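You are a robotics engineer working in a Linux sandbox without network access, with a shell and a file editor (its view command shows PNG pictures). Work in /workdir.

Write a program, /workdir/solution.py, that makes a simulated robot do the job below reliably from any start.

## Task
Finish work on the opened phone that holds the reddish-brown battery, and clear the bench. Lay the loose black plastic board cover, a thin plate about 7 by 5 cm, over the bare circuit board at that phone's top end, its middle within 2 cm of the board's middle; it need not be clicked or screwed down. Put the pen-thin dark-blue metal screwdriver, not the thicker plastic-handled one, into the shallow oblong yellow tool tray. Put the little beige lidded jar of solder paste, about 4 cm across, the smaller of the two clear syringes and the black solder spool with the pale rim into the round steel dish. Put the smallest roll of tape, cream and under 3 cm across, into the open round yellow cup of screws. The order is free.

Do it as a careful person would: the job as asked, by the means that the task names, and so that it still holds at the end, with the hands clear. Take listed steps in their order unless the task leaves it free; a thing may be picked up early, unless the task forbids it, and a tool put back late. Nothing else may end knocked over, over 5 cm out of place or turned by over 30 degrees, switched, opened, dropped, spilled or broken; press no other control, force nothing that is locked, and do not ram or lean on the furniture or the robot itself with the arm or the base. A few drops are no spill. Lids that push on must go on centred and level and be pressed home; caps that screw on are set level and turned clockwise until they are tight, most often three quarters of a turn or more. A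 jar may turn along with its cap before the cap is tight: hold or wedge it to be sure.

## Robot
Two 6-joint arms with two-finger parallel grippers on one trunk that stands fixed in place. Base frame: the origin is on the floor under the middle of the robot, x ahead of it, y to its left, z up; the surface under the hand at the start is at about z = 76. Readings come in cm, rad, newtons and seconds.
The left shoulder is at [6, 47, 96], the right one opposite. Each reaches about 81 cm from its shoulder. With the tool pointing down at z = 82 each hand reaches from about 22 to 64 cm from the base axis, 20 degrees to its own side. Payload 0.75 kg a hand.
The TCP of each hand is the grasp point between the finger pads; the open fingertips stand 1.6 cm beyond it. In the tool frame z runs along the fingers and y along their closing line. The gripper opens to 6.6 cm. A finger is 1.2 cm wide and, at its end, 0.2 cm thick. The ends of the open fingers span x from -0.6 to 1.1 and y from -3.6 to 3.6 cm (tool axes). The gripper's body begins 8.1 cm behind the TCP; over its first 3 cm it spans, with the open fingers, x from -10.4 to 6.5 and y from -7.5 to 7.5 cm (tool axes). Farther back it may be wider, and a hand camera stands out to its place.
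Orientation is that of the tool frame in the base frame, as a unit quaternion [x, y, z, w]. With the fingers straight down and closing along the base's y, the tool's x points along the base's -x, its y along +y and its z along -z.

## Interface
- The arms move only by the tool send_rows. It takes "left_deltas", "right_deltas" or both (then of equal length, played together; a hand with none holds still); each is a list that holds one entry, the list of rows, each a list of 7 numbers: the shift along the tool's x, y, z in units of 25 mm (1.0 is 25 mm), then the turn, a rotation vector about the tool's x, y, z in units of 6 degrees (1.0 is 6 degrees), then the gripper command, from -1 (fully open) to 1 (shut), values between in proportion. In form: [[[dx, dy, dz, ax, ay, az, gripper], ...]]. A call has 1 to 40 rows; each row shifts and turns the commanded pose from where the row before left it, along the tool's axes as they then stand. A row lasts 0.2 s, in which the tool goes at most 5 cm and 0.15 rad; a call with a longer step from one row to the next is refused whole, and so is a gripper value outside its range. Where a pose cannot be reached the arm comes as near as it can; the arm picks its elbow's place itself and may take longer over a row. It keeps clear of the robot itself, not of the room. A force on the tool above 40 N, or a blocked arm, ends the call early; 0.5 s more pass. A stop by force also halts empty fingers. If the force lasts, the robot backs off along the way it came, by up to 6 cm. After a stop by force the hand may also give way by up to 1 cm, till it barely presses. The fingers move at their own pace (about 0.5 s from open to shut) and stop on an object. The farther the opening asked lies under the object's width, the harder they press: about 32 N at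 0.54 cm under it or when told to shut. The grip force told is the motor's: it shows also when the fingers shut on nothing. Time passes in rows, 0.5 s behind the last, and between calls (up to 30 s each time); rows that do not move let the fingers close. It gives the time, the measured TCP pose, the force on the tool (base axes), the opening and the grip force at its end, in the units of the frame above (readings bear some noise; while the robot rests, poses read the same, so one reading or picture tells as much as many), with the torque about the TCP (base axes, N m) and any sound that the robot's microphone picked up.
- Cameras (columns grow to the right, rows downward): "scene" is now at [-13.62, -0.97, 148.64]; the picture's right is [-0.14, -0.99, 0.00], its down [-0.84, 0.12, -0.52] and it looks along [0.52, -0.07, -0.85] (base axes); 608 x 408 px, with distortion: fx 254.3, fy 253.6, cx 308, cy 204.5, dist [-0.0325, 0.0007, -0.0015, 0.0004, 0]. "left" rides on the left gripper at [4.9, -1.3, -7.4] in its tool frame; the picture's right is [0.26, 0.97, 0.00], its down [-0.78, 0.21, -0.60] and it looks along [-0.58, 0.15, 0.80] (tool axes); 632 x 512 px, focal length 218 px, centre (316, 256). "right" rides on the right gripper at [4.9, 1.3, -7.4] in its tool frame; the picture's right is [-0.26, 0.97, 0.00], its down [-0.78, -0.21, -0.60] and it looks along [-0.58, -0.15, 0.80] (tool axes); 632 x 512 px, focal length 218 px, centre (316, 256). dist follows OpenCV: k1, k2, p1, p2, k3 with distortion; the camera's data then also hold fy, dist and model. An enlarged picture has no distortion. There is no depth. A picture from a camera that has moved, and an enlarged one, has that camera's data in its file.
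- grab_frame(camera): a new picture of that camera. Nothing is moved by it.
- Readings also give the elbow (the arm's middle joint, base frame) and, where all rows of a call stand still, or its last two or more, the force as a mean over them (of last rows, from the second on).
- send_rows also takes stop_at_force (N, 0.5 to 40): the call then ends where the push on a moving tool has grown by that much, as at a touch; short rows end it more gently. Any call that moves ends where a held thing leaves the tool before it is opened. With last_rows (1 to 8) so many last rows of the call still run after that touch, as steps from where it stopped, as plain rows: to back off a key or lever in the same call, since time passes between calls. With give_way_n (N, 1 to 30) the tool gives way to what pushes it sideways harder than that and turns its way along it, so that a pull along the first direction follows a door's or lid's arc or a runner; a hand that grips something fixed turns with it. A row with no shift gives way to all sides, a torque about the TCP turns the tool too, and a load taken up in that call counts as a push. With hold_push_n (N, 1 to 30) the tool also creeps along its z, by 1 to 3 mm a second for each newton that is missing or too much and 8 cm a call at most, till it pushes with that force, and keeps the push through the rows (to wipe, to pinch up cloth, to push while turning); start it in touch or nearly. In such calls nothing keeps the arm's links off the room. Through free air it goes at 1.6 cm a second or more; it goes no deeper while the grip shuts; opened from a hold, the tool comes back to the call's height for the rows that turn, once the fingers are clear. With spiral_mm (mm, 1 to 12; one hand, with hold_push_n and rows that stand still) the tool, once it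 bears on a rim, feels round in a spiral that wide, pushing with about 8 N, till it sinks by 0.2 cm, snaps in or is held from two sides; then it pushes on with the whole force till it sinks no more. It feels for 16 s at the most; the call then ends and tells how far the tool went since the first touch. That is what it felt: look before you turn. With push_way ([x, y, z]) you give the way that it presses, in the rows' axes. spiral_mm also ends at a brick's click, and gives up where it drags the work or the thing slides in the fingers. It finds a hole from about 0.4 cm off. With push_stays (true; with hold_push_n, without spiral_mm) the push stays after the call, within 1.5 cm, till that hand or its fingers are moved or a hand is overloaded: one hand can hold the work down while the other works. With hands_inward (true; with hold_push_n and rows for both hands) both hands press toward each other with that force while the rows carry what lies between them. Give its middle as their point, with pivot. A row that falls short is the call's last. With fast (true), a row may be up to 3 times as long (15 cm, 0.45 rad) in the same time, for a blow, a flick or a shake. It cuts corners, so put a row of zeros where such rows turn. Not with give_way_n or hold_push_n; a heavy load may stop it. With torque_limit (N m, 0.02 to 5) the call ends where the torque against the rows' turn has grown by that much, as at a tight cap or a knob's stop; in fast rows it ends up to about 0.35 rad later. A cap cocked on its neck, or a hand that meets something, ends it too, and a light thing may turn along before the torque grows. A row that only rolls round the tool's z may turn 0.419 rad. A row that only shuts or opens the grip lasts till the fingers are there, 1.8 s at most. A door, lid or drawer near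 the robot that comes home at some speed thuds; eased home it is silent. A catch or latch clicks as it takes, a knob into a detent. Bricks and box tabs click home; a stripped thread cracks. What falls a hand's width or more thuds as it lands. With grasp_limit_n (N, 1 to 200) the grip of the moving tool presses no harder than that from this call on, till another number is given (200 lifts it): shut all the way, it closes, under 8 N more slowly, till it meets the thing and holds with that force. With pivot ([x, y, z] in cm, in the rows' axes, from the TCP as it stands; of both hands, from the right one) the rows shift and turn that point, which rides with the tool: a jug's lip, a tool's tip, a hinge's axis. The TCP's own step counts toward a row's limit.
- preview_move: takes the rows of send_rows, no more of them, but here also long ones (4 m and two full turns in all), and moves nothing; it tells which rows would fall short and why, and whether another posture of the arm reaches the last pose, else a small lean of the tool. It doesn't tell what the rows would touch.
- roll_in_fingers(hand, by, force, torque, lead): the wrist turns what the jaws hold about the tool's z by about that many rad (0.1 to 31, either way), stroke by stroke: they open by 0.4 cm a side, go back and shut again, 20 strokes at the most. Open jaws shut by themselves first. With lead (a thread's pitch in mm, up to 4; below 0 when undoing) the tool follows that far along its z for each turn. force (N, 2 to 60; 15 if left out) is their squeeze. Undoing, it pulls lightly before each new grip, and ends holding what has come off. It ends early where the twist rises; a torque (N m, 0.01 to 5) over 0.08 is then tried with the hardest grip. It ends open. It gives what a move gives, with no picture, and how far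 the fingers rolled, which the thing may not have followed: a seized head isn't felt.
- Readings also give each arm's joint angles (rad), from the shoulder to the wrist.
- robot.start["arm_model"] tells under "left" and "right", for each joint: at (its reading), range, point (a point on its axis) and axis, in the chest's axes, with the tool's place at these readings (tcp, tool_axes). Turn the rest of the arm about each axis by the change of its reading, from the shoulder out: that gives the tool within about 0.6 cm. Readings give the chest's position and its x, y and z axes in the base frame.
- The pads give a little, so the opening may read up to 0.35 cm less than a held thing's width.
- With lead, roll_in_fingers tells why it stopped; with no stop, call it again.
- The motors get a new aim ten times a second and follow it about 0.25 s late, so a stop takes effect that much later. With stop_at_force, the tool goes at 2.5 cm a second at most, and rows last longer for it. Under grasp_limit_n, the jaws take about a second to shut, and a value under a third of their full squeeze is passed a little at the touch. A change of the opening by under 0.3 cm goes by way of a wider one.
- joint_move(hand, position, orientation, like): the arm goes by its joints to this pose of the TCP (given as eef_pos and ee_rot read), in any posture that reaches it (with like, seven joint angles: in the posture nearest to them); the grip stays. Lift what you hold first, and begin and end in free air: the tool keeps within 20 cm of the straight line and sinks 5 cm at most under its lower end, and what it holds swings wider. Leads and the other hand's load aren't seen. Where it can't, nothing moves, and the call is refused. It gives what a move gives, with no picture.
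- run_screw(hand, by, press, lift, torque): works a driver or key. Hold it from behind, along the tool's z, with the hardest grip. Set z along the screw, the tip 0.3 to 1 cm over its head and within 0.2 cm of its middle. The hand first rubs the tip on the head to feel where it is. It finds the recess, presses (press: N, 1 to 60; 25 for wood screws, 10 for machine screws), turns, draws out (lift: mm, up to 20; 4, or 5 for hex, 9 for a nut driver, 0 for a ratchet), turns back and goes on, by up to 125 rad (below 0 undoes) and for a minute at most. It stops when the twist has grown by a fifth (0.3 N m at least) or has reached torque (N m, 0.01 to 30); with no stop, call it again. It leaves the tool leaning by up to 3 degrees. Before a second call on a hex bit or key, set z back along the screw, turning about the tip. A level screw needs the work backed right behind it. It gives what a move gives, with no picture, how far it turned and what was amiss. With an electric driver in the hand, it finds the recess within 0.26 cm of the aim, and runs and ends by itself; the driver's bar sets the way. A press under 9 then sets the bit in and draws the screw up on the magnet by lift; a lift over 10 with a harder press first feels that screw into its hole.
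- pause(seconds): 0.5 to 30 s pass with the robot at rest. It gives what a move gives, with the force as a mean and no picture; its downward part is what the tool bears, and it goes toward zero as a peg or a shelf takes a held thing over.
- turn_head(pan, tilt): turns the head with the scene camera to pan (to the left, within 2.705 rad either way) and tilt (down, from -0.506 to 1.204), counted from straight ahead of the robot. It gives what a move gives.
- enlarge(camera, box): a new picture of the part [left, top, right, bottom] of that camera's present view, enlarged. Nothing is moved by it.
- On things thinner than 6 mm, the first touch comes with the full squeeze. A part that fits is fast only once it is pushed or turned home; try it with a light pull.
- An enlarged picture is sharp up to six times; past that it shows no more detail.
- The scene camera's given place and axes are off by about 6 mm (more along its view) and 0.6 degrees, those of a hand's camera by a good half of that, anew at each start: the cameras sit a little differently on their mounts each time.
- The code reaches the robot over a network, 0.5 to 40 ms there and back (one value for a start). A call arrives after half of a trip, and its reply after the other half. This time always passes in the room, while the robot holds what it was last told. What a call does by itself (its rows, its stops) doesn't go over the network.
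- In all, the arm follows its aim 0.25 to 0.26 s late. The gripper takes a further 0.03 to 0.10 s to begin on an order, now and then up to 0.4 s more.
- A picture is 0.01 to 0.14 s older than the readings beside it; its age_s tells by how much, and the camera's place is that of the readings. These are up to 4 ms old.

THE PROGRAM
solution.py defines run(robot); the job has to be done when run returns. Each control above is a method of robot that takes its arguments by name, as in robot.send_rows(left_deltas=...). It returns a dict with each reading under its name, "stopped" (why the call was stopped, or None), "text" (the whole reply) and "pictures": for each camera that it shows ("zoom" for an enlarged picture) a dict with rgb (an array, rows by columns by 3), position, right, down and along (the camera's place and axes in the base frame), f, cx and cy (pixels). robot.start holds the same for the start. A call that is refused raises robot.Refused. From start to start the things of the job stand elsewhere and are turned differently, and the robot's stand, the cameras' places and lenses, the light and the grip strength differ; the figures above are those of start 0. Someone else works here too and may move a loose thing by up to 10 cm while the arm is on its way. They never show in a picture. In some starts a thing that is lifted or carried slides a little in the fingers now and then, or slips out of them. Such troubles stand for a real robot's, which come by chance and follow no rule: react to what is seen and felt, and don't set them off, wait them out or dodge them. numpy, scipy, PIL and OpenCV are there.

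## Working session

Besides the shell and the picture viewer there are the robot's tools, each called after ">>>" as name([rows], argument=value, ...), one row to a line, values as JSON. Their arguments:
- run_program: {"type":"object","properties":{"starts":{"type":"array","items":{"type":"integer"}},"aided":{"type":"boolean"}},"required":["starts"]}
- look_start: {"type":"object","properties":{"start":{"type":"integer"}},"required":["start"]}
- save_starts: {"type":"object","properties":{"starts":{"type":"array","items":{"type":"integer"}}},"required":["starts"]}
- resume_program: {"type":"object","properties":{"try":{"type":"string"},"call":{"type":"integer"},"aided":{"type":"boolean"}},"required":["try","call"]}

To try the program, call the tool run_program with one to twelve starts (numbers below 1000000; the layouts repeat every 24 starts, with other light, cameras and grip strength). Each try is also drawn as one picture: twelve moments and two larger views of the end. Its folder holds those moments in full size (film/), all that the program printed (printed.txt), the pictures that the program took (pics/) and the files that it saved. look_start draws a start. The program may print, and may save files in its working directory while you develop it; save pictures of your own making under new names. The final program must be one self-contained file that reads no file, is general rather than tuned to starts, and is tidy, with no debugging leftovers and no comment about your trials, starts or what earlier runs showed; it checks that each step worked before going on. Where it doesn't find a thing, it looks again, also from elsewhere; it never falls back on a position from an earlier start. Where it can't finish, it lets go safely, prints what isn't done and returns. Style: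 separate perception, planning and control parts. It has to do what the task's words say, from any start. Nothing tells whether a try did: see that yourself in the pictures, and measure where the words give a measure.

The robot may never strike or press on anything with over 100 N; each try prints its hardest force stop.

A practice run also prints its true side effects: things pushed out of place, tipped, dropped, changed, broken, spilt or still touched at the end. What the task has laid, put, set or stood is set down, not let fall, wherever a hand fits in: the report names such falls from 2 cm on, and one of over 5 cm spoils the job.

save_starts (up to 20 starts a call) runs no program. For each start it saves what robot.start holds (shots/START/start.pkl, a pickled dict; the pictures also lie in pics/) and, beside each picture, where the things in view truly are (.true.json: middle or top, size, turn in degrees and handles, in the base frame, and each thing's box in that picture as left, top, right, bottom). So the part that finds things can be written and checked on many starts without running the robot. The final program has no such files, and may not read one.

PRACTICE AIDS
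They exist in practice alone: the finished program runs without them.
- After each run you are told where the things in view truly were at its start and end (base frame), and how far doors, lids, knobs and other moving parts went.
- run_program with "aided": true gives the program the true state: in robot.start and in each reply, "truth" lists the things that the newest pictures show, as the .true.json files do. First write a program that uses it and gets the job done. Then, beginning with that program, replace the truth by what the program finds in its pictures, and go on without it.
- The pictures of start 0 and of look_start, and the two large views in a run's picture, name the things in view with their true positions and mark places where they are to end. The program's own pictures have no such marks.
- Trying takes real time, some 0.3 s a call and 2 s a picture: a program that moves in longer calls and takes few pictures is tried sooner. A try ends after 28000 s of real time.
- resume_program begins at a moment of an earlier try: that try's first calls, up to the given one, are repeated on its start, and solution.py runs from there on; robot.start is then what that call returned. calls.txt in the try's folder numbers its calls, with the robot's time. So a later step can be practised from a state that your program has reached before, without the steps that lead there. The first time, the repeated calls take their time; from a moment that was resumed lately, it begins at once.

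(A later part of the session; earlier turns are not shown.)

```bash
cd /workdir && cat src/e_find.py src/f_hand.py src/g_model.py
```

```text
# ======================================================================================
# Perception: finding things
# ======================================================================================

@dataclass(frozen=True, eq=False)
class Thing:
    """A thing where it was seen."""
    kind: Kind
    position: np.ndarray
    yaw: float = 0.0
    pitch: float = 0.0
    roll: float = 0.0
    score: float = 0.0

    @classmethod
    def at(cls, kind, pose):
        along = pose[:3, 0]
        pitch = np.arcsin(along[2]) if kind.radius else 0.0
        return cls(kind, pose[:3, 3], np.arctan2(along[1], along[0]), pitch)

    @cached_property
    def pose(self):
        angles = self.yaw, -self.pitch, self.roll
        return pose_of(self.position, Rotation.from_euler("ZYX", angles).as_matrix())

    @property
    def middle(self):
        """The middle of the face that shows from above."""
        return carry(self.pose, self.kind.face * UP)

    @property
    def level(self):
        """The z of its lowest point."""
        return carry(self.pose, self.kind.underside)[:, 2].min() - self.kind.radius

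    def is_near(self, other, within):
        distance = np.linalg.norm(self.position - other.position)
        return self.kind.name == other.kind.name and distance < within

    def outside(self, points):
        """How far points lie outside the thing, seen from above; under 0 within it."""
        local = ((points - self.position) @ turn(self.yaw * UP))[..., :2]
        if not self.kind.period:
            return np.linalg.norm(local, axis=-1) - self.kind.reach
        low, high = self.kind.bounds
        return np.maximum(low[:2] - local, local - high[:2]).max(-1)

    def poses(self, changes):
        """Its pose after each change: a shift of its face, and more yaw, pitch and roll."""
        angles = (changes[:, 3:] + [self.yaw, self.pitch, self.roll]) * [1, -1, 1]
        rotations = Rotation.from_euler("ZYX", angles).as_matrix()
        return pose_of(self.middle + changes[:, :3] - self.kind.face * rotations[..., 2], rotations)

    def changed(self, change):
        return Thing(self.kind, self.poses(change[None])[0, :3, 3],
                     *(change[3:] + [self.yaw, self.pitch, self.roll]))

    def outlines(self, changes, eye):
        """Its edges, as they show from the eye, after each of the changes."""
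        poses = self.poses(changes)
        if self.kind.radius:   # a rod shows its flanks from whichever side it is seen
            poses[:, :3, 1] = unit(np.cross(eye - poses[:, :3, 3], poses[:, :3, 0]))
            poses[:, :3, 2] = np.cross(poses[:, :3, 0], poses[:, :3, 1])
        return carry_all(poses, self.kind.outline.reshape(-1, 3)).reshape(len(poses), -1, 2, 3)

    def laid(self, level, eye):
        """The thing, moved along the eye's line of sight till it rests on the level."""
        sight = self.middle - eye
        return replace(self, position=self.position + sight * (level - self.level) / sight[2])

    def fitted(self, views, eye, shift=(0, 0), slide=0.0, tilt=0.0):
        """The thing, set on its edges in the views, which are given by their Edges.

        It may shift along and across itself, slide up or down the eye's line of sight, and tilt,
        each by up to the given amount.
        """
        kind, sight = self.kind, (self.middle - eye) / (self.middle - eye)[2]
        along, across = heading(self.yaw), heading(self.yaw + np.pi / 2)
        freedoms = np.eye(6)
        freedoms[:3, :3] = along, across, sight
        freedoms[4, 3] = sight @ across   # so that pitching doesn't turn it in the eye's view
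        twist = min(0.1, max(shift) / 3) * bool(kind.period)
        angle = 0.25 / kind.reach
        lean = max(1.3 * angle, 0.08)

        def score(trials):
            changes = trials @ freedoms
            tilts = np.hypot(self.pitch + changes[:, 4], self.roll + changes[:, 5])
            return np.mean([edges.strength(self.outlines(changes, edges.view.position)).mean(-1)
                            for edges in views], 0) - 0.1 * tilts

        best, _ = climb(score, [*shift, slide, twist, tilt, tilt * (not kind.radius)],
                        [0.14, 0.14, 0.2, angle, lean, lean])
        return self.changed(best @ freedoms)

    def support(self, views):
        """How well (0 to 1) the views show each part of its outline that isn't masked."""
        strengths, shown = 0, True
        for edges in views:
            pieces = self.outlines(np.zeros((1, 6)), edges.view.position)
            strengths = strengths + edges.strength(pieces)[0] / len(views)
            shown = shown & edges.view.shows(pieces[0].mean(1))
        if shown.mean() < 0.25:
            return 0.0
        parts = [part.mean() for part in np.array_split(strengths[shown], 10)]
        return np.exp(np.mean(np.log(np.add(parts, 0.02))))


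class Finder:
    """Finds things by colour and edges in the first of its views; the others tell the height."""

    def __init__(self, views, gain, centre, half_size):
        self.views, self.view, self.gain = views, views[0].view, gain
        self.centre, self.half_size = centre, half_size

    def sightings(self, kind, survey, judges):
        """All that looks somewhat like that kind of thing, in any posture; the best one first."""
        things = [thing for posture in POSTURES.get(kind, [kind])
                  for thing in self.find(posture, survey, judges)
                  if not survey.is_lookalike(kind, thing)]
        return sorted(things, key=lambda thing: -thing.score)

    def find(self, kind, survey, judges):
        """The few best fits of the kind's model, scored by the judging views."""
        first, eye = self.views[:1], self.view.position
        reach = 0.3 + 0.12 * min(kind.reach, 5.0)
        level = [(rough.fitted(first, eye, (reach, reach)), rough.score)
                 for rough in self.by_colour(kind)]
        level.sort(key=lambda pair: -pair[0].support(first) * pair[1])
        for thing, likeness in level[:3]:
            if kind is COVER:
                thing = self.on_points(thing, survey)
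            elif kind not in DESTINATIONS:
                thing = self.rested(self.on_edges(thing), survey)
            yield replace(thing, score=thing.support(judges) * likeness)

    def on_points(self, thing, survey):
        """A flat thing in the plane of the stereo points that show within its outline."""
        points = survey.points
        points = points[thing.outside(self.view.slide(points, thing.middle[2])) < -0.4]
        if len(points) < 100:
            return self.rested(thing, survey)
        eye, middle = self.view.position, self.view.slide(thing.middle, np.median(points[:, 2]))
        local = (points - middle) @ turn(thing.yaw * UP)
        slopes = robust_fit(lambda slopes: local @ np.append(slopes, -1)[:, None],
                            np.full(2, 0.3), (1.0, 0.3))
        tilt = np.arctan(slopes) * (np.linalg.norm(slopes) > 0.1)
        thing = thing.changed(np.array([*(middle - thing.middle), 0, *tilt]))
        if thing.level < BENCH_Z + 0.15:
            thing = thing.laid(BENCH_Z, eye)
        return thing.fitted(self.views[:1], eye, (0.56, 0.56))

    def on_edges(self, thing):
        """The thing at the height that the other views give it; tilted if that fits far better."""
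        first, eye = self.views[:1], self.view.position
        shift = (0.7, 0.14) if thing.kind.radius else (0.3, 0.3)
        tilted = thing.fitted(first, eye, shift, tilt=0.56)
        if tilted.support(first) > 1.05 * thing.support(first):
            thing = tilted
        return thing.laid(BENCH_Z + 1.5, eye).fitted(self.views[1:], eye, slide=2.0)

    def rested(self, thing, survey):
        """The thing on the floor under it, unless it clearly lies higher; then rather too low."""
        eye, floor = self.view.position, survey.floor_under(thing.position)
        thing = thing.laid(floor if thing.level < floor + 0.5 else thing.level - 0.15, eye)
        return thing.fitted(self.views[:1], eye, (0.14, 0.14))

    def by_colour(self, kind):
        """The few places and turns at which the first view has the kind's colours."""
        grid = Grid(self.centre, self.half_size, 0.07 + 0.015 * kind.reach)
        height = BENCH_Z + kind.radius + kind.face
        rgb, seen = self.view.top_view(grid, height)
        shades = shade_and_hue(rgb)
        likeness = {colour: np.where(seen, colour.likeness(shades, self.gain), np.float32(0.4))
                    for _, colour, _ in kind.paint}
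        offsets = Grid((0, 0), [kind.reach + 1.2] * 2, grid.step).all_points(0.0)
        best, yaws = np.full(grid.shape, -np.inf, np.float32), np.zeros(grid.shape)
        for yaw in np.arange(0, kind.period or 0.1, np.radians(10)):
            x, y = offsets @ heading(yaw), offsets @ heading(yaw + np.pi / 2)
            fit = 0
            for area, colour, weight in kind.paint:
                inside = area(x, y).astype(np.float32)
                part = cv2.filter2D(likeness[colour], -1, inside / inside.sum(),
                                    borderType=cv2.BORDER_CONSTANT)
                fit = fit + abs(weight) * np.log(0.03 + (part if weight > 0 else 1 - part))
            yaws[fit > best] = yaw
            best = np.maximum(best, fit)
        best = np.exp(best / sum(abs(weight) for _, _, weight in kind.paint))
        peaks = best == cv2.dilate(best, np.ones((2 * int(1.0 / grid.step) + 1,) * 2, np.uint8))
        rows, columns = np.nonzero(peaks & (best > max(0.4, 0.7 * best.max())))
        order = np.argsort(-best[rows, columns])[:5]
        return [Thing(kind, grid.points((column, row), height - kind.face), yaws[row, column],
                      score=best[row, column]) for row, column in zip(rows[order], columns[order])]


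class Survey:
    """What two calibrated views of the head camera tell of the bench."""

    def __init__(self, left, right, first=None):
        self.view, self.first = left, first or self
        base = left.position - right.position
        self.grid = Grid(BENCH_MIDDLE, BENCH_HALF, 0.06, np.arctan2(-base[0], base[1]))
        self.heights = bench_heights(left, right, self.grid)
        heights, spots = self.heights[::2, ::2], self.grid.all_points()[::2, ::2]
        known = heights > -0.6
        self.points = without_strays(
            left.slide(spots[known], BENCH_Z + np.maximum(heights[known], 0)), 0.3, 14)
        self.gain = darker_third(left.top_view(Grid(BENCH_MIDDLE, (20, 28), 0.2))) / WOOD
        self.finder = Finder([Edges(left), Edges(right)], self.gain, BENCH_MIDDLE, BENCH_HALF)
        self.candidates, self.things = {}, {}

    def seen_height(self, points):
        """Height over the bench of what hides these points of it from the head."""
        return self.grid.sample(self.heights, points)

    def sightings(self, kind):
        if kind not in self.candidates:
            self.candidates[kind] = self.finder.sightings(kind, self, self.finder.views)
        return self.candidates[kind]

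    def find(self, kind):
        """The thing where it was surely seen, or None."""
        if kind not in self.things:
            sure = (thing for thing in self.sightings(kind) if thing.score >= thing.kind.least)
            self.things[kind] = next(sure, None)
        return self.things[kind]

    def is_lookalike(self, kind, thing):
        """Whether it lay there already when the first survey showed the true thing elsewhere."""
        true = None if self.first is self else self.first.find(kind)
        if true is None or true.is_near(thing, 1.0):
            return False
        grid = Grid(thing.position, [thing.kind.reach + 1] * 2, 0.1)
        inside = thing.outside(grid.all_points()) < 0.2
        z = thing.position[2] + thing.kind.face
        now, then = (texture(survey.view.top_view(grid, z)[0], 1.5, 8.0)[inside]
                     for survey in (self, self.first))
        return np.corrcoef(now, then)[0, 1] > 0.8

    def vessels(self):
        """The bare vessels, in whose walls and floors stereo can't be trusted."""
        return [vessel for vessel in map(self.find, FLOORS) if vessel is not None]

    def floor_of(self, vessel):
        """The z of a vessel's floor, or of what covered it when it was first seen."""
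        if vessel.kind in FLOORS:
            return vessel.level + FLOORS[vessel.kind]
        if self.first is not self and self.first.find(vessel.kind):
            return self.first.floor_of(self.first.find(vessel.kind))
        heights = self.points[vessel.outside(self.points) < -1.0, 2]
        return np.percentile(np.append(heights, vessel.level), 75)

    def floor_under(self, point):
        for vessel in filter(None, map(self.find, DESTINATIONS)):
            if vessel.outside(point) < -1.0:
                return self.floor_of(vessel)
        return BENCH_Z

    def points_without(self, things):
        """The stereo points above the bench whose lines of sight pass clear of the things."""
        points = self.points[self.points[:, 2] > BENCH_Z + 0.4]
        for thing in things:
            top = carry(thing.pose, thing.kind.outline)[..., 2].max() + thing.kind.radius
            for z in np.linspace(thing.level, top, 4):
                points = points[thing.outside(self.view.slide(points, z)) > 0.5]
        return without_strays(points, 0.3, 24)


# ======================================================================================
# Perception: the hand cameras
# ======================================================================================

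# What a hand camera sees of the finger on the tool's +y side when the fingers are shut:
# up its outer edge to the tip, along the tip, and back down its inner edge.
FINGER_OUTLINE = np.array([[1.23, 1.46, -0.78], [0.93, -0.03, 1.40],
                           [-0.13, 0.02, 1.58], [-1.15, 0.29, -1.31]])


def finger_outlines(gap):
    one = FINGER_OUTLINE + [0, gap / 2, 0]
    return one, one * [1, -1, 1]


def calibrate_hand_camera(views, gaps):
    """The camera's true pose in the tool frame, from where it shows the fingers at these gaps.

    The views come with the camera's given pose in the tool frame.
    """
    edges = [Edges(view) for view in views]
    outlines = [np.concatenate([pieces_of(one, 0.08) for one in finger_outlines(gap)])
                for gap in gaps]

    def fit(shifts):
        return sum(seen.strength(outline + shifts[:, None, None]).mean(-1)
                   for seen, outline in zip(edges, outlines))

    shift, _ = climb(fit, reach=[1.1, 1.1, 1.5], step=[0.09, 0.09, 0.125])
    return shifted(views[0].pose, -shift)


def without_fingers(view, gap):
    """A hand view, given in the tool frame, with the fingers and the gripper's rail masked."""
    free = view.free.copy()
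    for outline in finger_outlines(gap):
        outer, apex, kink, inner = view.project(outline)
        corners = np.array([apex + 12 * (outer - apex), apex, kink, kink + 12 * (inner - kink)])
        cv2.fillPoly(free, [np.rint(corners).astype(np.int32)], 0)
    free[int(0.85 * len(free)):] = 0
    return replace(view, free=cv2.erode(free, np.ones((7, 7), np.uint8)))


def register(view, survey, sure):
    """The hand view at its camera's true pose in the survey's frame; None if it won't match.

    `sure` tells that the pose which the view comes with is already good to some millimetres.
    """
    above = view.position[2] - BENCH_Z
    half = np.clip(above, 10, 20)
    middle = view.position + 0.7 * half * view.pose[:3, 2]
    fine = max(0.055, above / 260)
    passes = [(1.5 * fine, 9, 14, (6, 3, 1.5)), (fine, 4, 11, (1.5, 0.8, 0.5))]
    if not sure:
        passes.insert(0, (2.5 * fine, 24, 12, (30, 15, 8, 4, 2)))
    spread = np.array([1.0, 1.0, 1.0, 0.06, 0.06, 0.06])
    for step, reach, stride, scales in passes:
        grid = Grid(middle, (half + reach * step,) * 2, step)
        here, there = match_patches(survey.view, view, grid, 10, reach, stride, 0.5)
        heights = survey.seen_height(here)
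        keep = heights < 2.5
        if keep.sum() < 20:
            return None
        bare = heights[keep] < 0.2
        points = survey.view.slide(here[keep], BENCH_Z + np.where(bare, 0, heights[keep]))
        pixels, trust = view.project(there[keep]), np.where(bare, 1, 0.4)[:, None]

        def misfit(error):
            return trust * (view.nudged(error).project(points) - pixels)

        error = robust_fit(misfit, spread, scales)
        agreeing = np.sum(np.linalg.norm(misfit(error), axis=1) < 0.8)
        view = view.nudged(error)
    return view if agreeing >= max(20, 0.3 * keep.sum()) else None


class Glance:
    """What a hand view at its true pose tells."""

    def __init__(self, view):
        self.view, self.edges = view, Edges(view)

    def confirm(self, thing):
        """The thing set on its edges, if it still shows near that place; else None."""
        seen = thing.fitted([self.edges], self.view.position, (0.56, 0.56))
        seen = replace(seen, score=seen.support([self.edges]))
        return seen if seen.score >= thing.kind.least_edges else None

    def sightings(self, kind, survey):
        """All that looks somewhat like that kind of thing; the survey's views tell its height."""
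        centre = self.view.position + 8 * self.view.pose[:3, 2]
        grid = Grid(centre, (14, 14), 0.2)
        (own, seen), (surveyed, covered) = self.view.top_view(grid), survey.view.top_view(grid)
        both = seen & covered
        gain = survey.gain * darker_third((own, both)) / darker_third((surveyed, both))
        finder = Finder([self.edges, *survey.finder.views], gain, centre, (18, 18))
        return finder.sightings(kind, survey, [self.edges])


# ======================================================================================
# Planning: the arms and the space round them
# ======================================================================================

FINGER_TIP = 1.55       # how far the finger tips stand beyond the TCP
PAD_MIDDLE = 0.35       # the tool x of the middle of the pads
WIDEST_GAP = 6.6
# Balls (x, y, z, radius) in the tool frame that cover the hand behind its fingers.
HAND_BALLS = np.array(
    [[0, y, -9.7, 2.0] for y in (-6, -3, 0, 3, 6)] + [[4.9, y, -8.0, 2.0] for y in (-1.3, 1.3)]
    + [[-4, 0, -11, 3.0], [-8, 1.2, -11, 2.9], [-8, -1.2, -11, 2.9], [3, 0, -11.5, 3.0],
       [0, 0, -15, 3.8], [0, 0, -20, 3.8]])
# The robot's own base plate: its front edge and its top.
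PLATE_FRONT, PLATE_TOP = 18.5, 83.5


def finger_points(gap):
    """Points on the skin of both fingers, in the tool frame."""
    back = np.array([0, 0.4, 0.8, 1.3, 1.8, 2.4, 3.0, 3.7, 4.4, 5.2])
    sides, faces = (-0.15 - 0.4 * back, 0.95 + 0.25 * back), (0 * back, 0.2 + 0.33 * back)
    lines = [(x, y) for x in sides for y in faces] + [(np.mean(sides, 0), faces[1])]
    one = np.concatenate([np.column_stack([x, gap / 2 + y, FINGER_TIP - back]) for x, y in lines])
    return np.concatenate([one, one * [1, -1, 1]])


def finger_tips(gap):
    points = finger_points(gap)
    return points[points[:, 2] == FINGER_TIP]


def angle_about(axis, start, end):
    """The turn about the axis that brings `start` over `end`."""
    start, end = (np.cross(axis, vector) for vector in (start, end))
    return np.arctan2(np.cross(start, end) @ axis, np.sum(start * end, -1))


def rotated(rotations, vectors):
    return np.einsum("...ij,...j->...i", rotations, vectors)


class ArmModel:
    """Kinematics of an arm with a shoulder, an elbow and a ball wrist, for stacks of poses."""

    def __init__(self, model, chest):
        limits = np.array(model["range"])
        self.real = limits[:, 1] > limits[:, 0]
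        self.limits, self.at = limits[self.real], np.array(model["at"])[self.real]
        self.axes = unit(np.array(model["axis"])[self.real] @ chest[:3, :3].T)
        _, self.shoulder, elbow, _, wrist, _ = carry(chest, np.array(model["point"])[self.real])
        self.upper, self.fore = elbow - self.shoulder, wrist - elbow
        tool_axes = chest[:3, :3] @ np.transpose(model["tool_axes"])
        self.tool = Rotation.from_matrix(tool_axes).as_matrix()
        self.hand = self.tool.T @ (carry(chest, model["tcp"]) - wrist)
        self.lengths = np.linalg.norm([self.upper, self.fore], axis=1)

    def corrected(self, error):
        """The model with its joints' zeros off by error[:6] and its shoulder by error[6:]."""
        model = copy(self)
        model.at, model.shoulder = self.at - error[:6], self.shoulder + error[6:]
        return model

    def fitted(self, joints, poses):
        """The model, corrected so that it gives the tool's true poses at these joint readings."""
        trust = 1 / np.minimum(0.03 * np.arange(len(poses), 0, -1), 0.15)[:, None]
        spread = np.repeat([0.04, 0.5], [6, 3])

        def misfit(error):
            fits = self.corrected(error * spread).forward(joints)[0]
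            twists = turn_vector(fits[:, :3, :3] @ poses[:, :3, :3].transpose(0, 2, 1))
            gaps = np.hstack([fits[:, :3, 3] - poses[:, :3, 3], 15 * twists])
            return np.concatenate([(trust * gaps).ravel(), error])

        return self.corrected(spread * least_squares(misfit, np.zeros(9)).x)

    def forward(self, joints):
        """Tool poses, elbows and wrists."""
        rotation, places = np.eye(3), [self.shoulder]
        for axis, angles, link in zip(self.axes, (joints - self.at).T,
                                      (None, self.upper, self.fore, None, None, None)):
            rotation = rotation @ turns(axis, angles)
            if link is not None:
                places.append(places[-1] + rotation @ link)
        rotation = rotation @ self.tool
        return pose_of(places[2] + rotation @ self.hand, rotation), places[1], places[2]

    def inverse(self, poses):
        """Joint angles, with elbow and wrist bent as at the start, and the reach to spare."""
        axes, rotations = self.axes, poses[..., :3, :3]
        wrists = poses[..., :3, 3] - rotations @ self.hand - self.shoulder
        spans = np.linalg.norm(wrists, axis=-1)
        cosines = (spans ** 2 - np.sum(self.lengths ** 2)) / (2 * np.prod(self.lengths))
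        bent = angle_about(axes[2], self.upper, self.fore)
        swing = angle_about(axes[0], self.upper + self.fore, wrists)
        elbow = np.sign(bent) * np.arccos(np.clip(cosines, -1, 1)) - bent
        lift = angle_about(axes[1], self.upper + turns(axes[2], elbow) @ self.fore,
                           rotated(turns(axes[0], -swing), wrists))
        rest = (turns(axes[2], -elbow) @ turns(axes[1], -lift) @ turns(axes[0], -swing)
                @ rotations @ self.tool.T)
        bent, aims = angle_about(axes[4], axes[3], axes[5]), rest @ axes[5]
        bend = np.sign(bent) * np.arccos(np.clip(aims @ axes[3], -1, 1)) - bent
        twist = angle_about(axes[3], turns(axes[4], bend) @ axes[5], aims)
        rest = turns(axes[4], -bend) @ turns(axes[3], -twist) @ rest
        roll = angle_about(axes[5], axes[4], rest @ axes[4])
        joints = wrapped(self.at + np.stack([swing, lift, elbow, twist, bend, roll], -1))
        return joints, self.lengths.sum() - spans

    def play(self, joints):
        """How far the joints are from their stops and from a straight wrist."""
        stops = np.minimum(joints - self.limits[:, 0], self.limits[:, 1] - joints)
        return np.minimum(np.delete(stops, 2, -1).min(-1), np.abs(joints[..., 4]) - 0.25)

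    def balls(self, joints):
        """Centres and radii of balls that cover the arm, whose elbow sits in a cranked fork."""
        _, elbows, wrists = self.forward(joints)
        upper, fore = elbows - self.shoulder, wrists - elbows
        across = unit(np.cross(upper, fore))
        crank = 5.9 * unit(np.cross(upper, across)) - 1.2 * unit(upper)
        balls = [(self.shoulder + part * (upper + crank), 2.5) for part in (0.6, 0.73, 0.86)]
        balls += [(elbows + part * crank + side * across, 2.3)
                  for part in (0.1, 0.55, 1.0) for side in (-4.4, 0, 4.4)]
        balls += [(elbows + index / 8 * fore, radius)
                  for index, radius in enumerate((4.3, 3.2, 2.5, 2.5, 2.5, 2.8, 3.3, 3.3))]
        centres, radii = zip(*balls)
        return np.stack(centres, 1), np.array(radii)


class Space:
    """Distances within a box, to points that stand on its floor and to points that hang."""

    def __init__(self, low, high, step, standing, hanging=np.zeros((0, 3))):
        self.low, self.step = np.asarray(low, float), step
        shape = np.ceil((high - self.low) / step).astype(int) + 1

        def filled(points):
            cells = np.rint((points - self.low) / step).astype(int)
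            cells[:, 2] = np.minimum(cells[:, 2], shape[2] - 1)
            volume = np.zeros(shape, bool)
            volume[tuple(cells[np.all((cells >= 0) & (cells < shape), 1)].T)] = True
            return volume

        columns = np.logical_or.accumulate(filled(standing)[..., ::-1], 2)[..., ::-1]
        taken = columns | filled(hanging)
        self.distances = (ndimage.distance_transform_edt(~taken, step).astype(np.float32)
                          if taken.any() else np.full(shape, 99, np.float32))

    def distance(self, points):
        cells = np.moveaxis((points - self.low) / self.step, -1, 0)
        return ndimage.map_coordinates(self.distances, cells, order=1, mode="nearest")

    def clearance(self, poses, points):
        """How near the points come to an obstacle under each of the poses."""
        parts = np.array_split(poses, len(poses) // 2000 + 1)
        return np.concatenate([self.distance(carry_all(part, points)).min(1) for part in parts])


def room_space(room, clutter):
    """The space of the room's points, the bench with its clutter and the robot's base plate."""
    floor = Grid((38, 0), (38, 62), 0.8).all_points().reshape(-1, 3)
    floor[floor[:, 0] < PLATE_FRONT, 2] = PLATE_TOP
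    room = room[(room[:, 0] > PLATE_FRONT + 2) & (room[:, 2] > BENCH_Z + 6)]
    high = room[room[:, 2] > BENCH_Z + 24][::3]
    hanging = np.concatenate([high + drop * UP for drop in range(-4, 5)])
    standing = np.concatenate([floor, clutter, room[room[:, 2] <= BENCH_Z + 24]])
    return Space((0, -62, BENCH_Z), (76, 62, BENCH_Z + 64), 1.0, standing, hanging)


def near_space(centre, level, points):
    """The fine space round a place, of all that stands above its level."""
    return Space((*(centre[:2] - 9), level), (*(centre[:2] + 9), level + 7), 0.15,
                 points[points[:, 2] > level + 0.3])
```

```bash
cd /workdir && cat src/h_plan.py
```

```text
# ======================================================================================
# Planning: grasps, resting places and ways
# ======================================================================================

@dataclass(frozen=True)
class Grip:
    """How a kind of thing is held: across its y, at a spot that the tips reach past by `depth`."""
    width: float
    spot: tuple
    depth: float
    tilts: tuple = (0, 10, 20, 27, 33, 39)   # of the hand as it grips, in degrees
    leans: tuple = (0,)                      # of the thing as it is let go

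    @property
    def opening(self):
        return min(self.width + 1.5, WIDEST_GAP)

    @property
    def release(self):
        return self.width + 0.55

    def fits(self, gap):
        return self.width - 0.5 < gap < self.width + 0.4


GRIPS = {
    COVER: Grip(5.0, (0, 0, 0.1), 0.2, tilts=(0, 10)),
    SCREWDRIVER: Grip(0.9, (1.5, 0, 0), 0.33, tilts=(0, 10, 20, 30)),
    SYRINGE: Grip(0.95, (0.2, 0, 0), 0.33, tilts=(0, 10, 20, 30)),
    TAPE: Grip(2.66, (0, 0, 0.85), 0.4, tilts=(0, 15, 27, 39), leans=(0, 6, 12, 18, 24)),
    TAPE_ON_EDGE: Grip(2.66, (0, 0, 0), 0.5, tilts=(0, 15, 27, 39), leans=(0, 12, 24)),
    SPOOL: Grip(4.05, (0, 0, 2.1), 0.65),
    JAR: Grip(3.4, (0, 0, 2.4), 0.6),
}
BOARD_MIDDLE = np.array([5.1, 0.0, 0.7])   # in the phone's frame
OVER_RIM = 0.5     # how far over the board the cover is let go, so that the tips clear the rim
HOVER = 5.0        # how far over a thing the hand stops to look
CARRY_GAP = 1.3    # how far over all below a thing is carried


def strain(spare, least, ample):
    """The cost of having so little to spare: none from `ample` on, 1 at `least`, endless below."""
    return np.where(spare < least, np.inf, np.clip((ample - spare) / (ample - least), 0, 1) ** 2)


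def both_ways(degrees):
    return np.radians(np.union1d(degrees, np.negative(degrees)))


def grasps(kind):
    """Tool poses in the thing's frame, each with its cost."""
    grip = GRIPS[kind]
    for tilt in both_ways(grip.tilts):
        for flip in (0, np.pi) if kind.period else (0,):
            rotation = turn(flip * UP) @ turn([0, tilt, 0]) @ DOWN
            pads = rotation @ [PAD_MIDDLE, 0, FINGER_TIP - grip.depth]
            cost = (tilt / np.radians(1.5 * max(grip.tilts))) ** 2
            yield pose_of(grip.spot - pads, rotation), cost


def skin(kind):
    """Points on the thing's skin, in its frame."""
    points = kind.outline[:, 0]
    if kind is SCREWDRIVER:
        points = np.concatenate([points, pieces_of([(-5.4, 0, 0), (-2.5, 0, 0)])[:, 0]])
    if kind.radius:
        return np.concatenate([points[::2], points[1::2, [0, 2, 1]]])
    return np.concatenate([points, points * [1, 1, 0]])


def body(thing):
    """Points all through a thing."""
    shells = [skin(thing.kind) * [part, part, 1] for part in np.linspace(0.3, 1, 8)]
    return carry(thing.pose, np.concatenate(shells))


def walls(vessel):
    """Points close together on the rim and the wall of a vessel."""
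    lines = vessel.kind.outline
    if vessel.kind in FLOORS:
        radius, _, height = vessel.kind.bounds[1]
        taper = 0.3 + 0.05 * radius
        lines = np.concatenate([circle(radius - 0.1 - taper * (1 - part), part * height)
                                for part in np.linspace(0.25, 1, 4)] + [circle(radius, height)])
    return carry(vessel.pose, np.linspace(lines[:, 0], lines[:, 1], 5).reshape(-1, 3))


def tops_near(points, spots, radius):
    """For each spot, the z of the highest of the points that lie within the radius from above."""
    grid = Grid(BENCH_MIDDLE, np.add(BENCH_HALF, 8), radius / 4)
    columns, rows = np.clip(np.rint(grid.cells(points)), 0, np.array(grid.shape[::-1]) - 1).T
    tops = np.full(grid.shape, BENCH_Z)
    np.maximum.at(tops, (rows.astype(int), columns.astype(int)), points[:, 2])
    disc = cv2.getStructuringElement(cv2.MORPH_ELLIPSE, (9, 9))
    return grid.sample(cv2.dilate(tops, disc), spots)


def park_pose(arm):
    """Where a hand waits: beside the trunk, out of the head's view of the bench."""
    side = np.sign(arm.model.shoulder[1])
    return pose_of((3, 26 * side, 104), turn(-1.7 * side * UP) @ DOWN)


def joint_way(model, poses):
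    """Joint angles that lead evenly through the poses."""
    stops = model.inverse(np.array(poses))[0]
    return np.concatenate([np.linspace(here, there, int(np.abs(there - here).max() / 0.03) + 2)
                           for here, there in zip(stops[:-1], stops[1:])])


@dataclass(frozen=True)
class Places:
    """Poses that a thing has or may be given, their costs, and what is round them."""
    poses: np.ndarray
    costs: np.ndarray
    space: Space
    level: float   # the lowest z for the finger tips

    def varied(self, changes, costs):
        """The places, with each pose changed in each of the ways, given in its own frame."""
        return replace(self, poses=(self.poses[:, None] @ changes).reshape(-1, 4, 4),
                       costs=np.add.outer(self.costs, costs).ravel())

    def spun(self, kind):
        """The places, with each pose turned in all ways that leave the thing as it is."""
        if kind.radius:
            angles = both_ways([0, 10, 20])
            return self.varied(pose_of(np.zeros(3), turns([1, 0, 0], angles)), 2.5 * angles ** 2)
        angles = np.arange(0, 2 * np.pi, kind.period or np.radians(12))
        return self.varied(pose_of(np.zeros(3), turns(UP, angles)), 0 * angles)

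    def off_centre(self):
        """The places, with the fingers also to one side of the thing, which they then centre."""
        offsets = np.array([0, 0.35, -0.35, 0.6, -0.6, 0.85, -0.85])
        return self.varied(pose_of(np.outer(offsets, [0, 1, 0])), 5 * np.abs(offsets) ** 2.5)

    def lifted(self, kind):
        """The places, with the thing also a little over the floor, and leaning."""
        drops, leans = np.array([0, 0.6, 1.0, 1.4, 1.75, 2.3]), both_ways(GRIPS[kind].leans)
        drops, leans = np.transpose([(drop, lean) for drop, lean in product(drops, leans)
                                     if drop >= kind.reach * abs(np.sin(lean))])
        return self.varied(pose_of(np.outer(drops, UP), turns([0, 1, 0], leans)),
                           0.2 * drops ** 2 + (drops > 2) + 1.5 * leans ** 2)

    def gripped(self, grasp, gap, shunned, may_brush=False):
        """The costs, with those of the fingers' nearness to things and of shunned tool poses."""
        tools, points = self.poses @ grasp, finger_points(gap)
        clearances = self.space.clearance(tools, points[::7])
        hopeful = clearances > 0.12
        clearances[hopeful] = self.space.clearance(tools[hopeful], points)
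        nearness = 2 * strain(clearances, 0.12, 0.6)
        if may_brush:
            brushing = self.space.distance(carry_all(tools, points)) < 0.12
            nearness = np.minimum(nearness, 4 + 30 * brushing.mean(1))
        tips = carry_all(tools, finger_tips(gap))[..., 2].min(1)
        costs = self.costs + nearness + 0.3 * strain(tips - self.level, -0.1, 0.1)
        for gaps in (inverse(tool) @ tools for tool in shunned):
            costs += ((np.linalg.norm(gaps[:, :3, 3], axis=1) < 1.5)
                      & (np.linalg.norm(turn_vector(gaps[:, :3, :3]), axis=1) < 0.4))
        return costs


@dataclass(frozen=True)
class Choice:
    """A pose of the tool, the thing's pose that goes with it, and what they cost."""
    tool: np.ndarray
    thing: np.ndarray
    cost: float


@dataclass(frozen=True)
class Plan:
    """Which arm brings a thing to its target, and how it picks it up and puts it down."""
    arm: object
    thing: Thing
    target: Thing
    pick: Choice
    put: Choice


class Planner:
    """Chooses hands, grasps, resting places and ways for the bench as a survey shows it."""

    def __init__(self, survey, room):
        self.survey = survey
        self.vessels = survey.vessels()
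        self.tray = survey.find(TRAY)
        self.space = room_space(room, self.obstacles())

    def obstacles(self, *taken_away):
        rims = [walls(vessel) for vessel in self.vessels + [self.tray] if vessel is not None]
        return np.concatenate([self.survey.points_without([*self.vessels, *taken_away])] + rims)

    def posture_cost(self, model, joints):
        """The cost of the arm's and the hand's nearness to the room, and of joints near a stop."""
        centres, radii = model.balls(joints)
        hand = carry_all(model.forward(joints)[0], HAND_BALLS[:, :3])
        return (3 * strain((self.space.distance(centres) - radii).min(1), 0.8, 3.5)
                + 2 * strain((self.space.distance(hand) - HAND_BALLS[:, 3]).min(1), 0.6, 3.0)
                + strain(model.play(joints), 0.1, 0.45))

    def reach_cost(self, model, tools):
        """The cost of having the tool at each of the poses, and the joint angles for it."""
        joints, spare = model.inverse(tools)
        cost = self.posture_cost(model, joints) + 2 * strain(spare, 0.7, 5.0)
        return cost + 0.01 * joints[:, 5] ** 2, joints

    def best_of(self, model, poses, grasp, costs, count=6):
        """The cheapest few of a thing's poses for an arm, each with another roll of the wrist."""
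        order = np.argsort(costs)[:6000]
        order = order[np.isfinite(costs[order])]
        if not len(order):
            return []
        poses, tools = poses[order], poses[order] @ grasp
        low, joints = self.reach_cost(model, tools)
        high, _ = self.reach_cost(model, shifted(tools, HOVER * UP))
        totals = costs[order] + 0.7 * low + 0.3 * high
        ranks = np.argsort(totals)
        _, firsts = np.unique(np.rint(joints[ranks, 5] / 0.5), return_index=True)
        return [Choice(tools[index], poses[index], totals[index])
                for index in ranks[np.sort(firsts)[:count]] if np.isfinite(totals[index])]

    def over_board(self, phone):
        """Places for the cover; it shuns the side on which something lies against the phone."""
        offsets = np.linspace(-0.5, 0.5, 11)
        middles = BOARD_MIDDLE + OVER_RIM * UP + np.outer(offsets, [0, 1, 0])
        poses = phone.pose @ pose_of(middles, turn(np.pi / 2 * UP))
        beside = self.obstacles(phone)
        beside = beside[beside[:, 2] > phone.level + BOARD_MIDDLE[2]] + OVER_RIM * UP
        space = near_space(poses[0, :3, 3], phone.level, beside)
        clearances = space.clearance(poses, skin(COVER))
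        costs = 3 * strain(clearances, 0.0, 2.0) + 0.5 * offsets ** 2
        return Places(poses, costs, space, phone.level)

    def inside(self, kind, vessel, contents):
        """Places on the floor of a vessel, clear of its wall and of its contents."""
        points = [self.survey.points_without(self.vessels + [vessel]), walls(vessel)]
        points += [body(thing) for thing in contents]
        if vessel.kind in FLOORS:
            rim = vessel.level + vessel.kind.bounds[1][2]
            around = Grid(vessel.position, (7, 7), 0.12).all_points(rim)
            points.append(around[np.abs(vessel.outside(around) - 0.8) < 0.8])
        level = self.survey.floor_of(vessel)
        step, spin = {TRAY: (0.15, 0.04), DISH: (0.3, 0.2), CUP: (0.5, 0.2)}[vessel.kind]
        space = near_space(vessel.position, level - 0.2, np.concatenate(points))
        spots = Grid(vessel.position, [vessel.kind.reach] * 2, step).all_points(level + kind.radius)
        spots = spots[vessel.outside(spots) < -0.8 * min(kind.reach, 4 if step < 0.2 else 2.5)]
        yaws = np.arange(0, kind.period or 0.1, spin)
        poses = pose_of(spots[:, None], turns(UP, yaws)).reshape(-1, 4, 4)
        clearances = space.distance(carry_all(poses, skin(kind)))
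        squeezed = 5 + 20 * np.mean(clearances < 0.1, 1)   # if there is no free place
        costs = np.minimum(2 * strain(clearances.min(1), 0.1, 0.55), squeezed)
        best = np.argsort(costs)[:3000]
        return Places(poses[best], costs[best], space, level)

    @staticmethod
    def crowding(kind, places, dish, ample):
        """The cost of leaving no round of an ample radius free on the dish's floor."""
        floor = Grid(dish.position, (3, 3), 0.3).all_points(places.level + 0.5).reshape(-1, 3)
        floor = floor[dish.outside(floor) < -1.5]
        free = places.space.distance(floor)
        left = [np.minimum(free, Thing.at(kind, pose).outside(floor)).max()
                for pose in places.poses]
        return 6 * np.maximum(ample - np.array(left), 0) ** 2

    def resting_places(self, kind, target, contents):
        """The places in which the thing may be let go at its target."""
        if target.kind is PHONE:
            return self.over_board(target).spun(kind)
        places = self.inside(kind, target, contents)
        costs = places.costs
        if kind is SPOOL:   # the loose end of its wire needs room to the wall
            costs = costs + 0.3 * np.sum((places.poses[:, :3, 3] - target.position) ** 2, 1)
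        if target.kind is DISH and len(contents) < 2:
            costs = costs + self.crowding(kind, places, target, 2.8 if contents else 3.4)
        best = np.argsort(costs)[:1200 if kind.period else 300]
        places = replace(places, poses=places.poses[best], costs=costs[best]).spun(kind)
        # The fingers fit only part of the way into the cup.
        return places.lifted(kind) if target.kind is CUP else places

    def plan(self, arms, thing, target, contents, shunned):
        """The best plan for the thing; tool poses like the shunned ones cost more."""
        kind, grip, options = thing.kind, GRIPS[thing.kind], []
        space = near_space(thing.position, thing.level, self.obstacles(thing))
        level = thing.level - 1.0 if kind is COVER else thing.level
        starts = Places(thing.pose[None], np.zeros(1), space, level).spun(kind).off_centre()
        ends = self.resting_places(kind, target, contents)
        for grasp, grasp_cost in grasps(kind):
            costs = grasp_cost + starts.gripped(grasp, grip.opening, shunned, may_brush=True)
            picks = [self.best_of(arm.model, starts.poses, grasp, costs) for arm in arms]
            costs = ends.gripped(grasp, grip.release, shunned) if any(picks) else None
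            for arm, own_picks in zip(arms, picks):
                puts = self.best_of(arm.model, ends.poses, grasp, costs) if own_picks else []
                options += [Plan(arm, thing, target, *pair) for pair in product(own_picks, puts)]
        options.sort(key=lambda plan: plan.pick.cost + plan.put.cost
                     + 0.15 * pose_gap(plan.pick.tool, plan.put.tool)[1] ** 2)
        for plan in options[:40]:
            hold = inverse(plan.pick.tool) @ plan.pick.thing
            if self.carry_way(plan, plan.pick.tool, hold)[1]:
                return plan
        raise Blocked(f"no hand can bring the {kind.name} to the {target.kind.name}")

    def carry_way(self, plan, start, hold):
        """Tool poses that lift a held thing just over all on its way and bring it over its place.

        `hold` is the thing's pose in the tool frame. Also tells whether the way is quite clear.
        """
        kind, obstacles = plan.thing.kind, self.obstacles(plan.thing)
        load = np.concatenate([carry(hold, skin(kind)), finger_tips(GRIPS[kind].width)])
        way = line_of(start, plan.put.thing @ inverse(hold))
        swept = carry_all(way, load)
        levels = way[:, 2, 3]
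        lifts = (tops_near(obstacles, swept, 1.6) + CARRY_GAP - swept[..., 2]).max(1)
        needs = np.maximum.accumulate(levels + np.maximum(lifts, 2.0))
        rows = np.arange(len(way))   # the way climbs early, on a ramp
        ramp = (needs - 0.6 * np.abs(rows - rows[:, None] - 2)).max(1)
        lifts = np.maximum(ramp, needs) - levels
        ways = []
        for extra in (0, 1.5, 3, 6):
            raised = shifted(way, np.outer(lifts + extra, UP))
            poses = np.concatenate([line_of(start, raised[0]), raised[1:]])
            costs, joints = self.reach_cost(plan.arm.model, poses)
            faults = np.isinf(costs[2:]).sum() + 99 * (np.abs(np.diff(joints, axis=0)).max() > 0.5)
            ways.append((faults, poses, not faults))
        return min(ways, key=lambda way: way[0])[1:]

    def free_way(self, model, start, end):
        """The clearest way for an empty hand, as tool poses, and whether it is quite clear."""
        lower = min(start, end, key=lambda pose: pose[2, 3])
        detours = [[pose_of((PLATE_FRONT + 10, y, BENCH_Z + 16), lower[:3, :3])]
                   for y in (-10, 0, 10)]
        ways = []
        for rise, detour in product((2, 5, 10, 15), [[], *detours]):
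            first, last = (shifted(pose, rise * UP * (pose[2, 3] < BENCH_Z + 20))
                           for pose in (start, end))
            joints = joint_way(model, [start, first, *detour, last, end])
            poses = model.forward(joints)[0]
            fingers = self.space.clearance(poses, finger_points(WIDEST_GAP)[::5])
            costs = self.posture_cost(model, joints) + strain(fingers, 1.0, 5.0)
            for stop in (start, end):
                costs[np.linalg.norm(poses[:, :3, 3] - stop[:3, 3], axis=1) < 2] = 0
            blocked = np.isinf(costs)
            cost = 10 * blocked.sum() + costs[~blocked].max() + 0.003 * len(poses)
            ways.append((cost, poses, not blocked.any()))
        return min(ways, key=lambda way: way[0])[1:]
```

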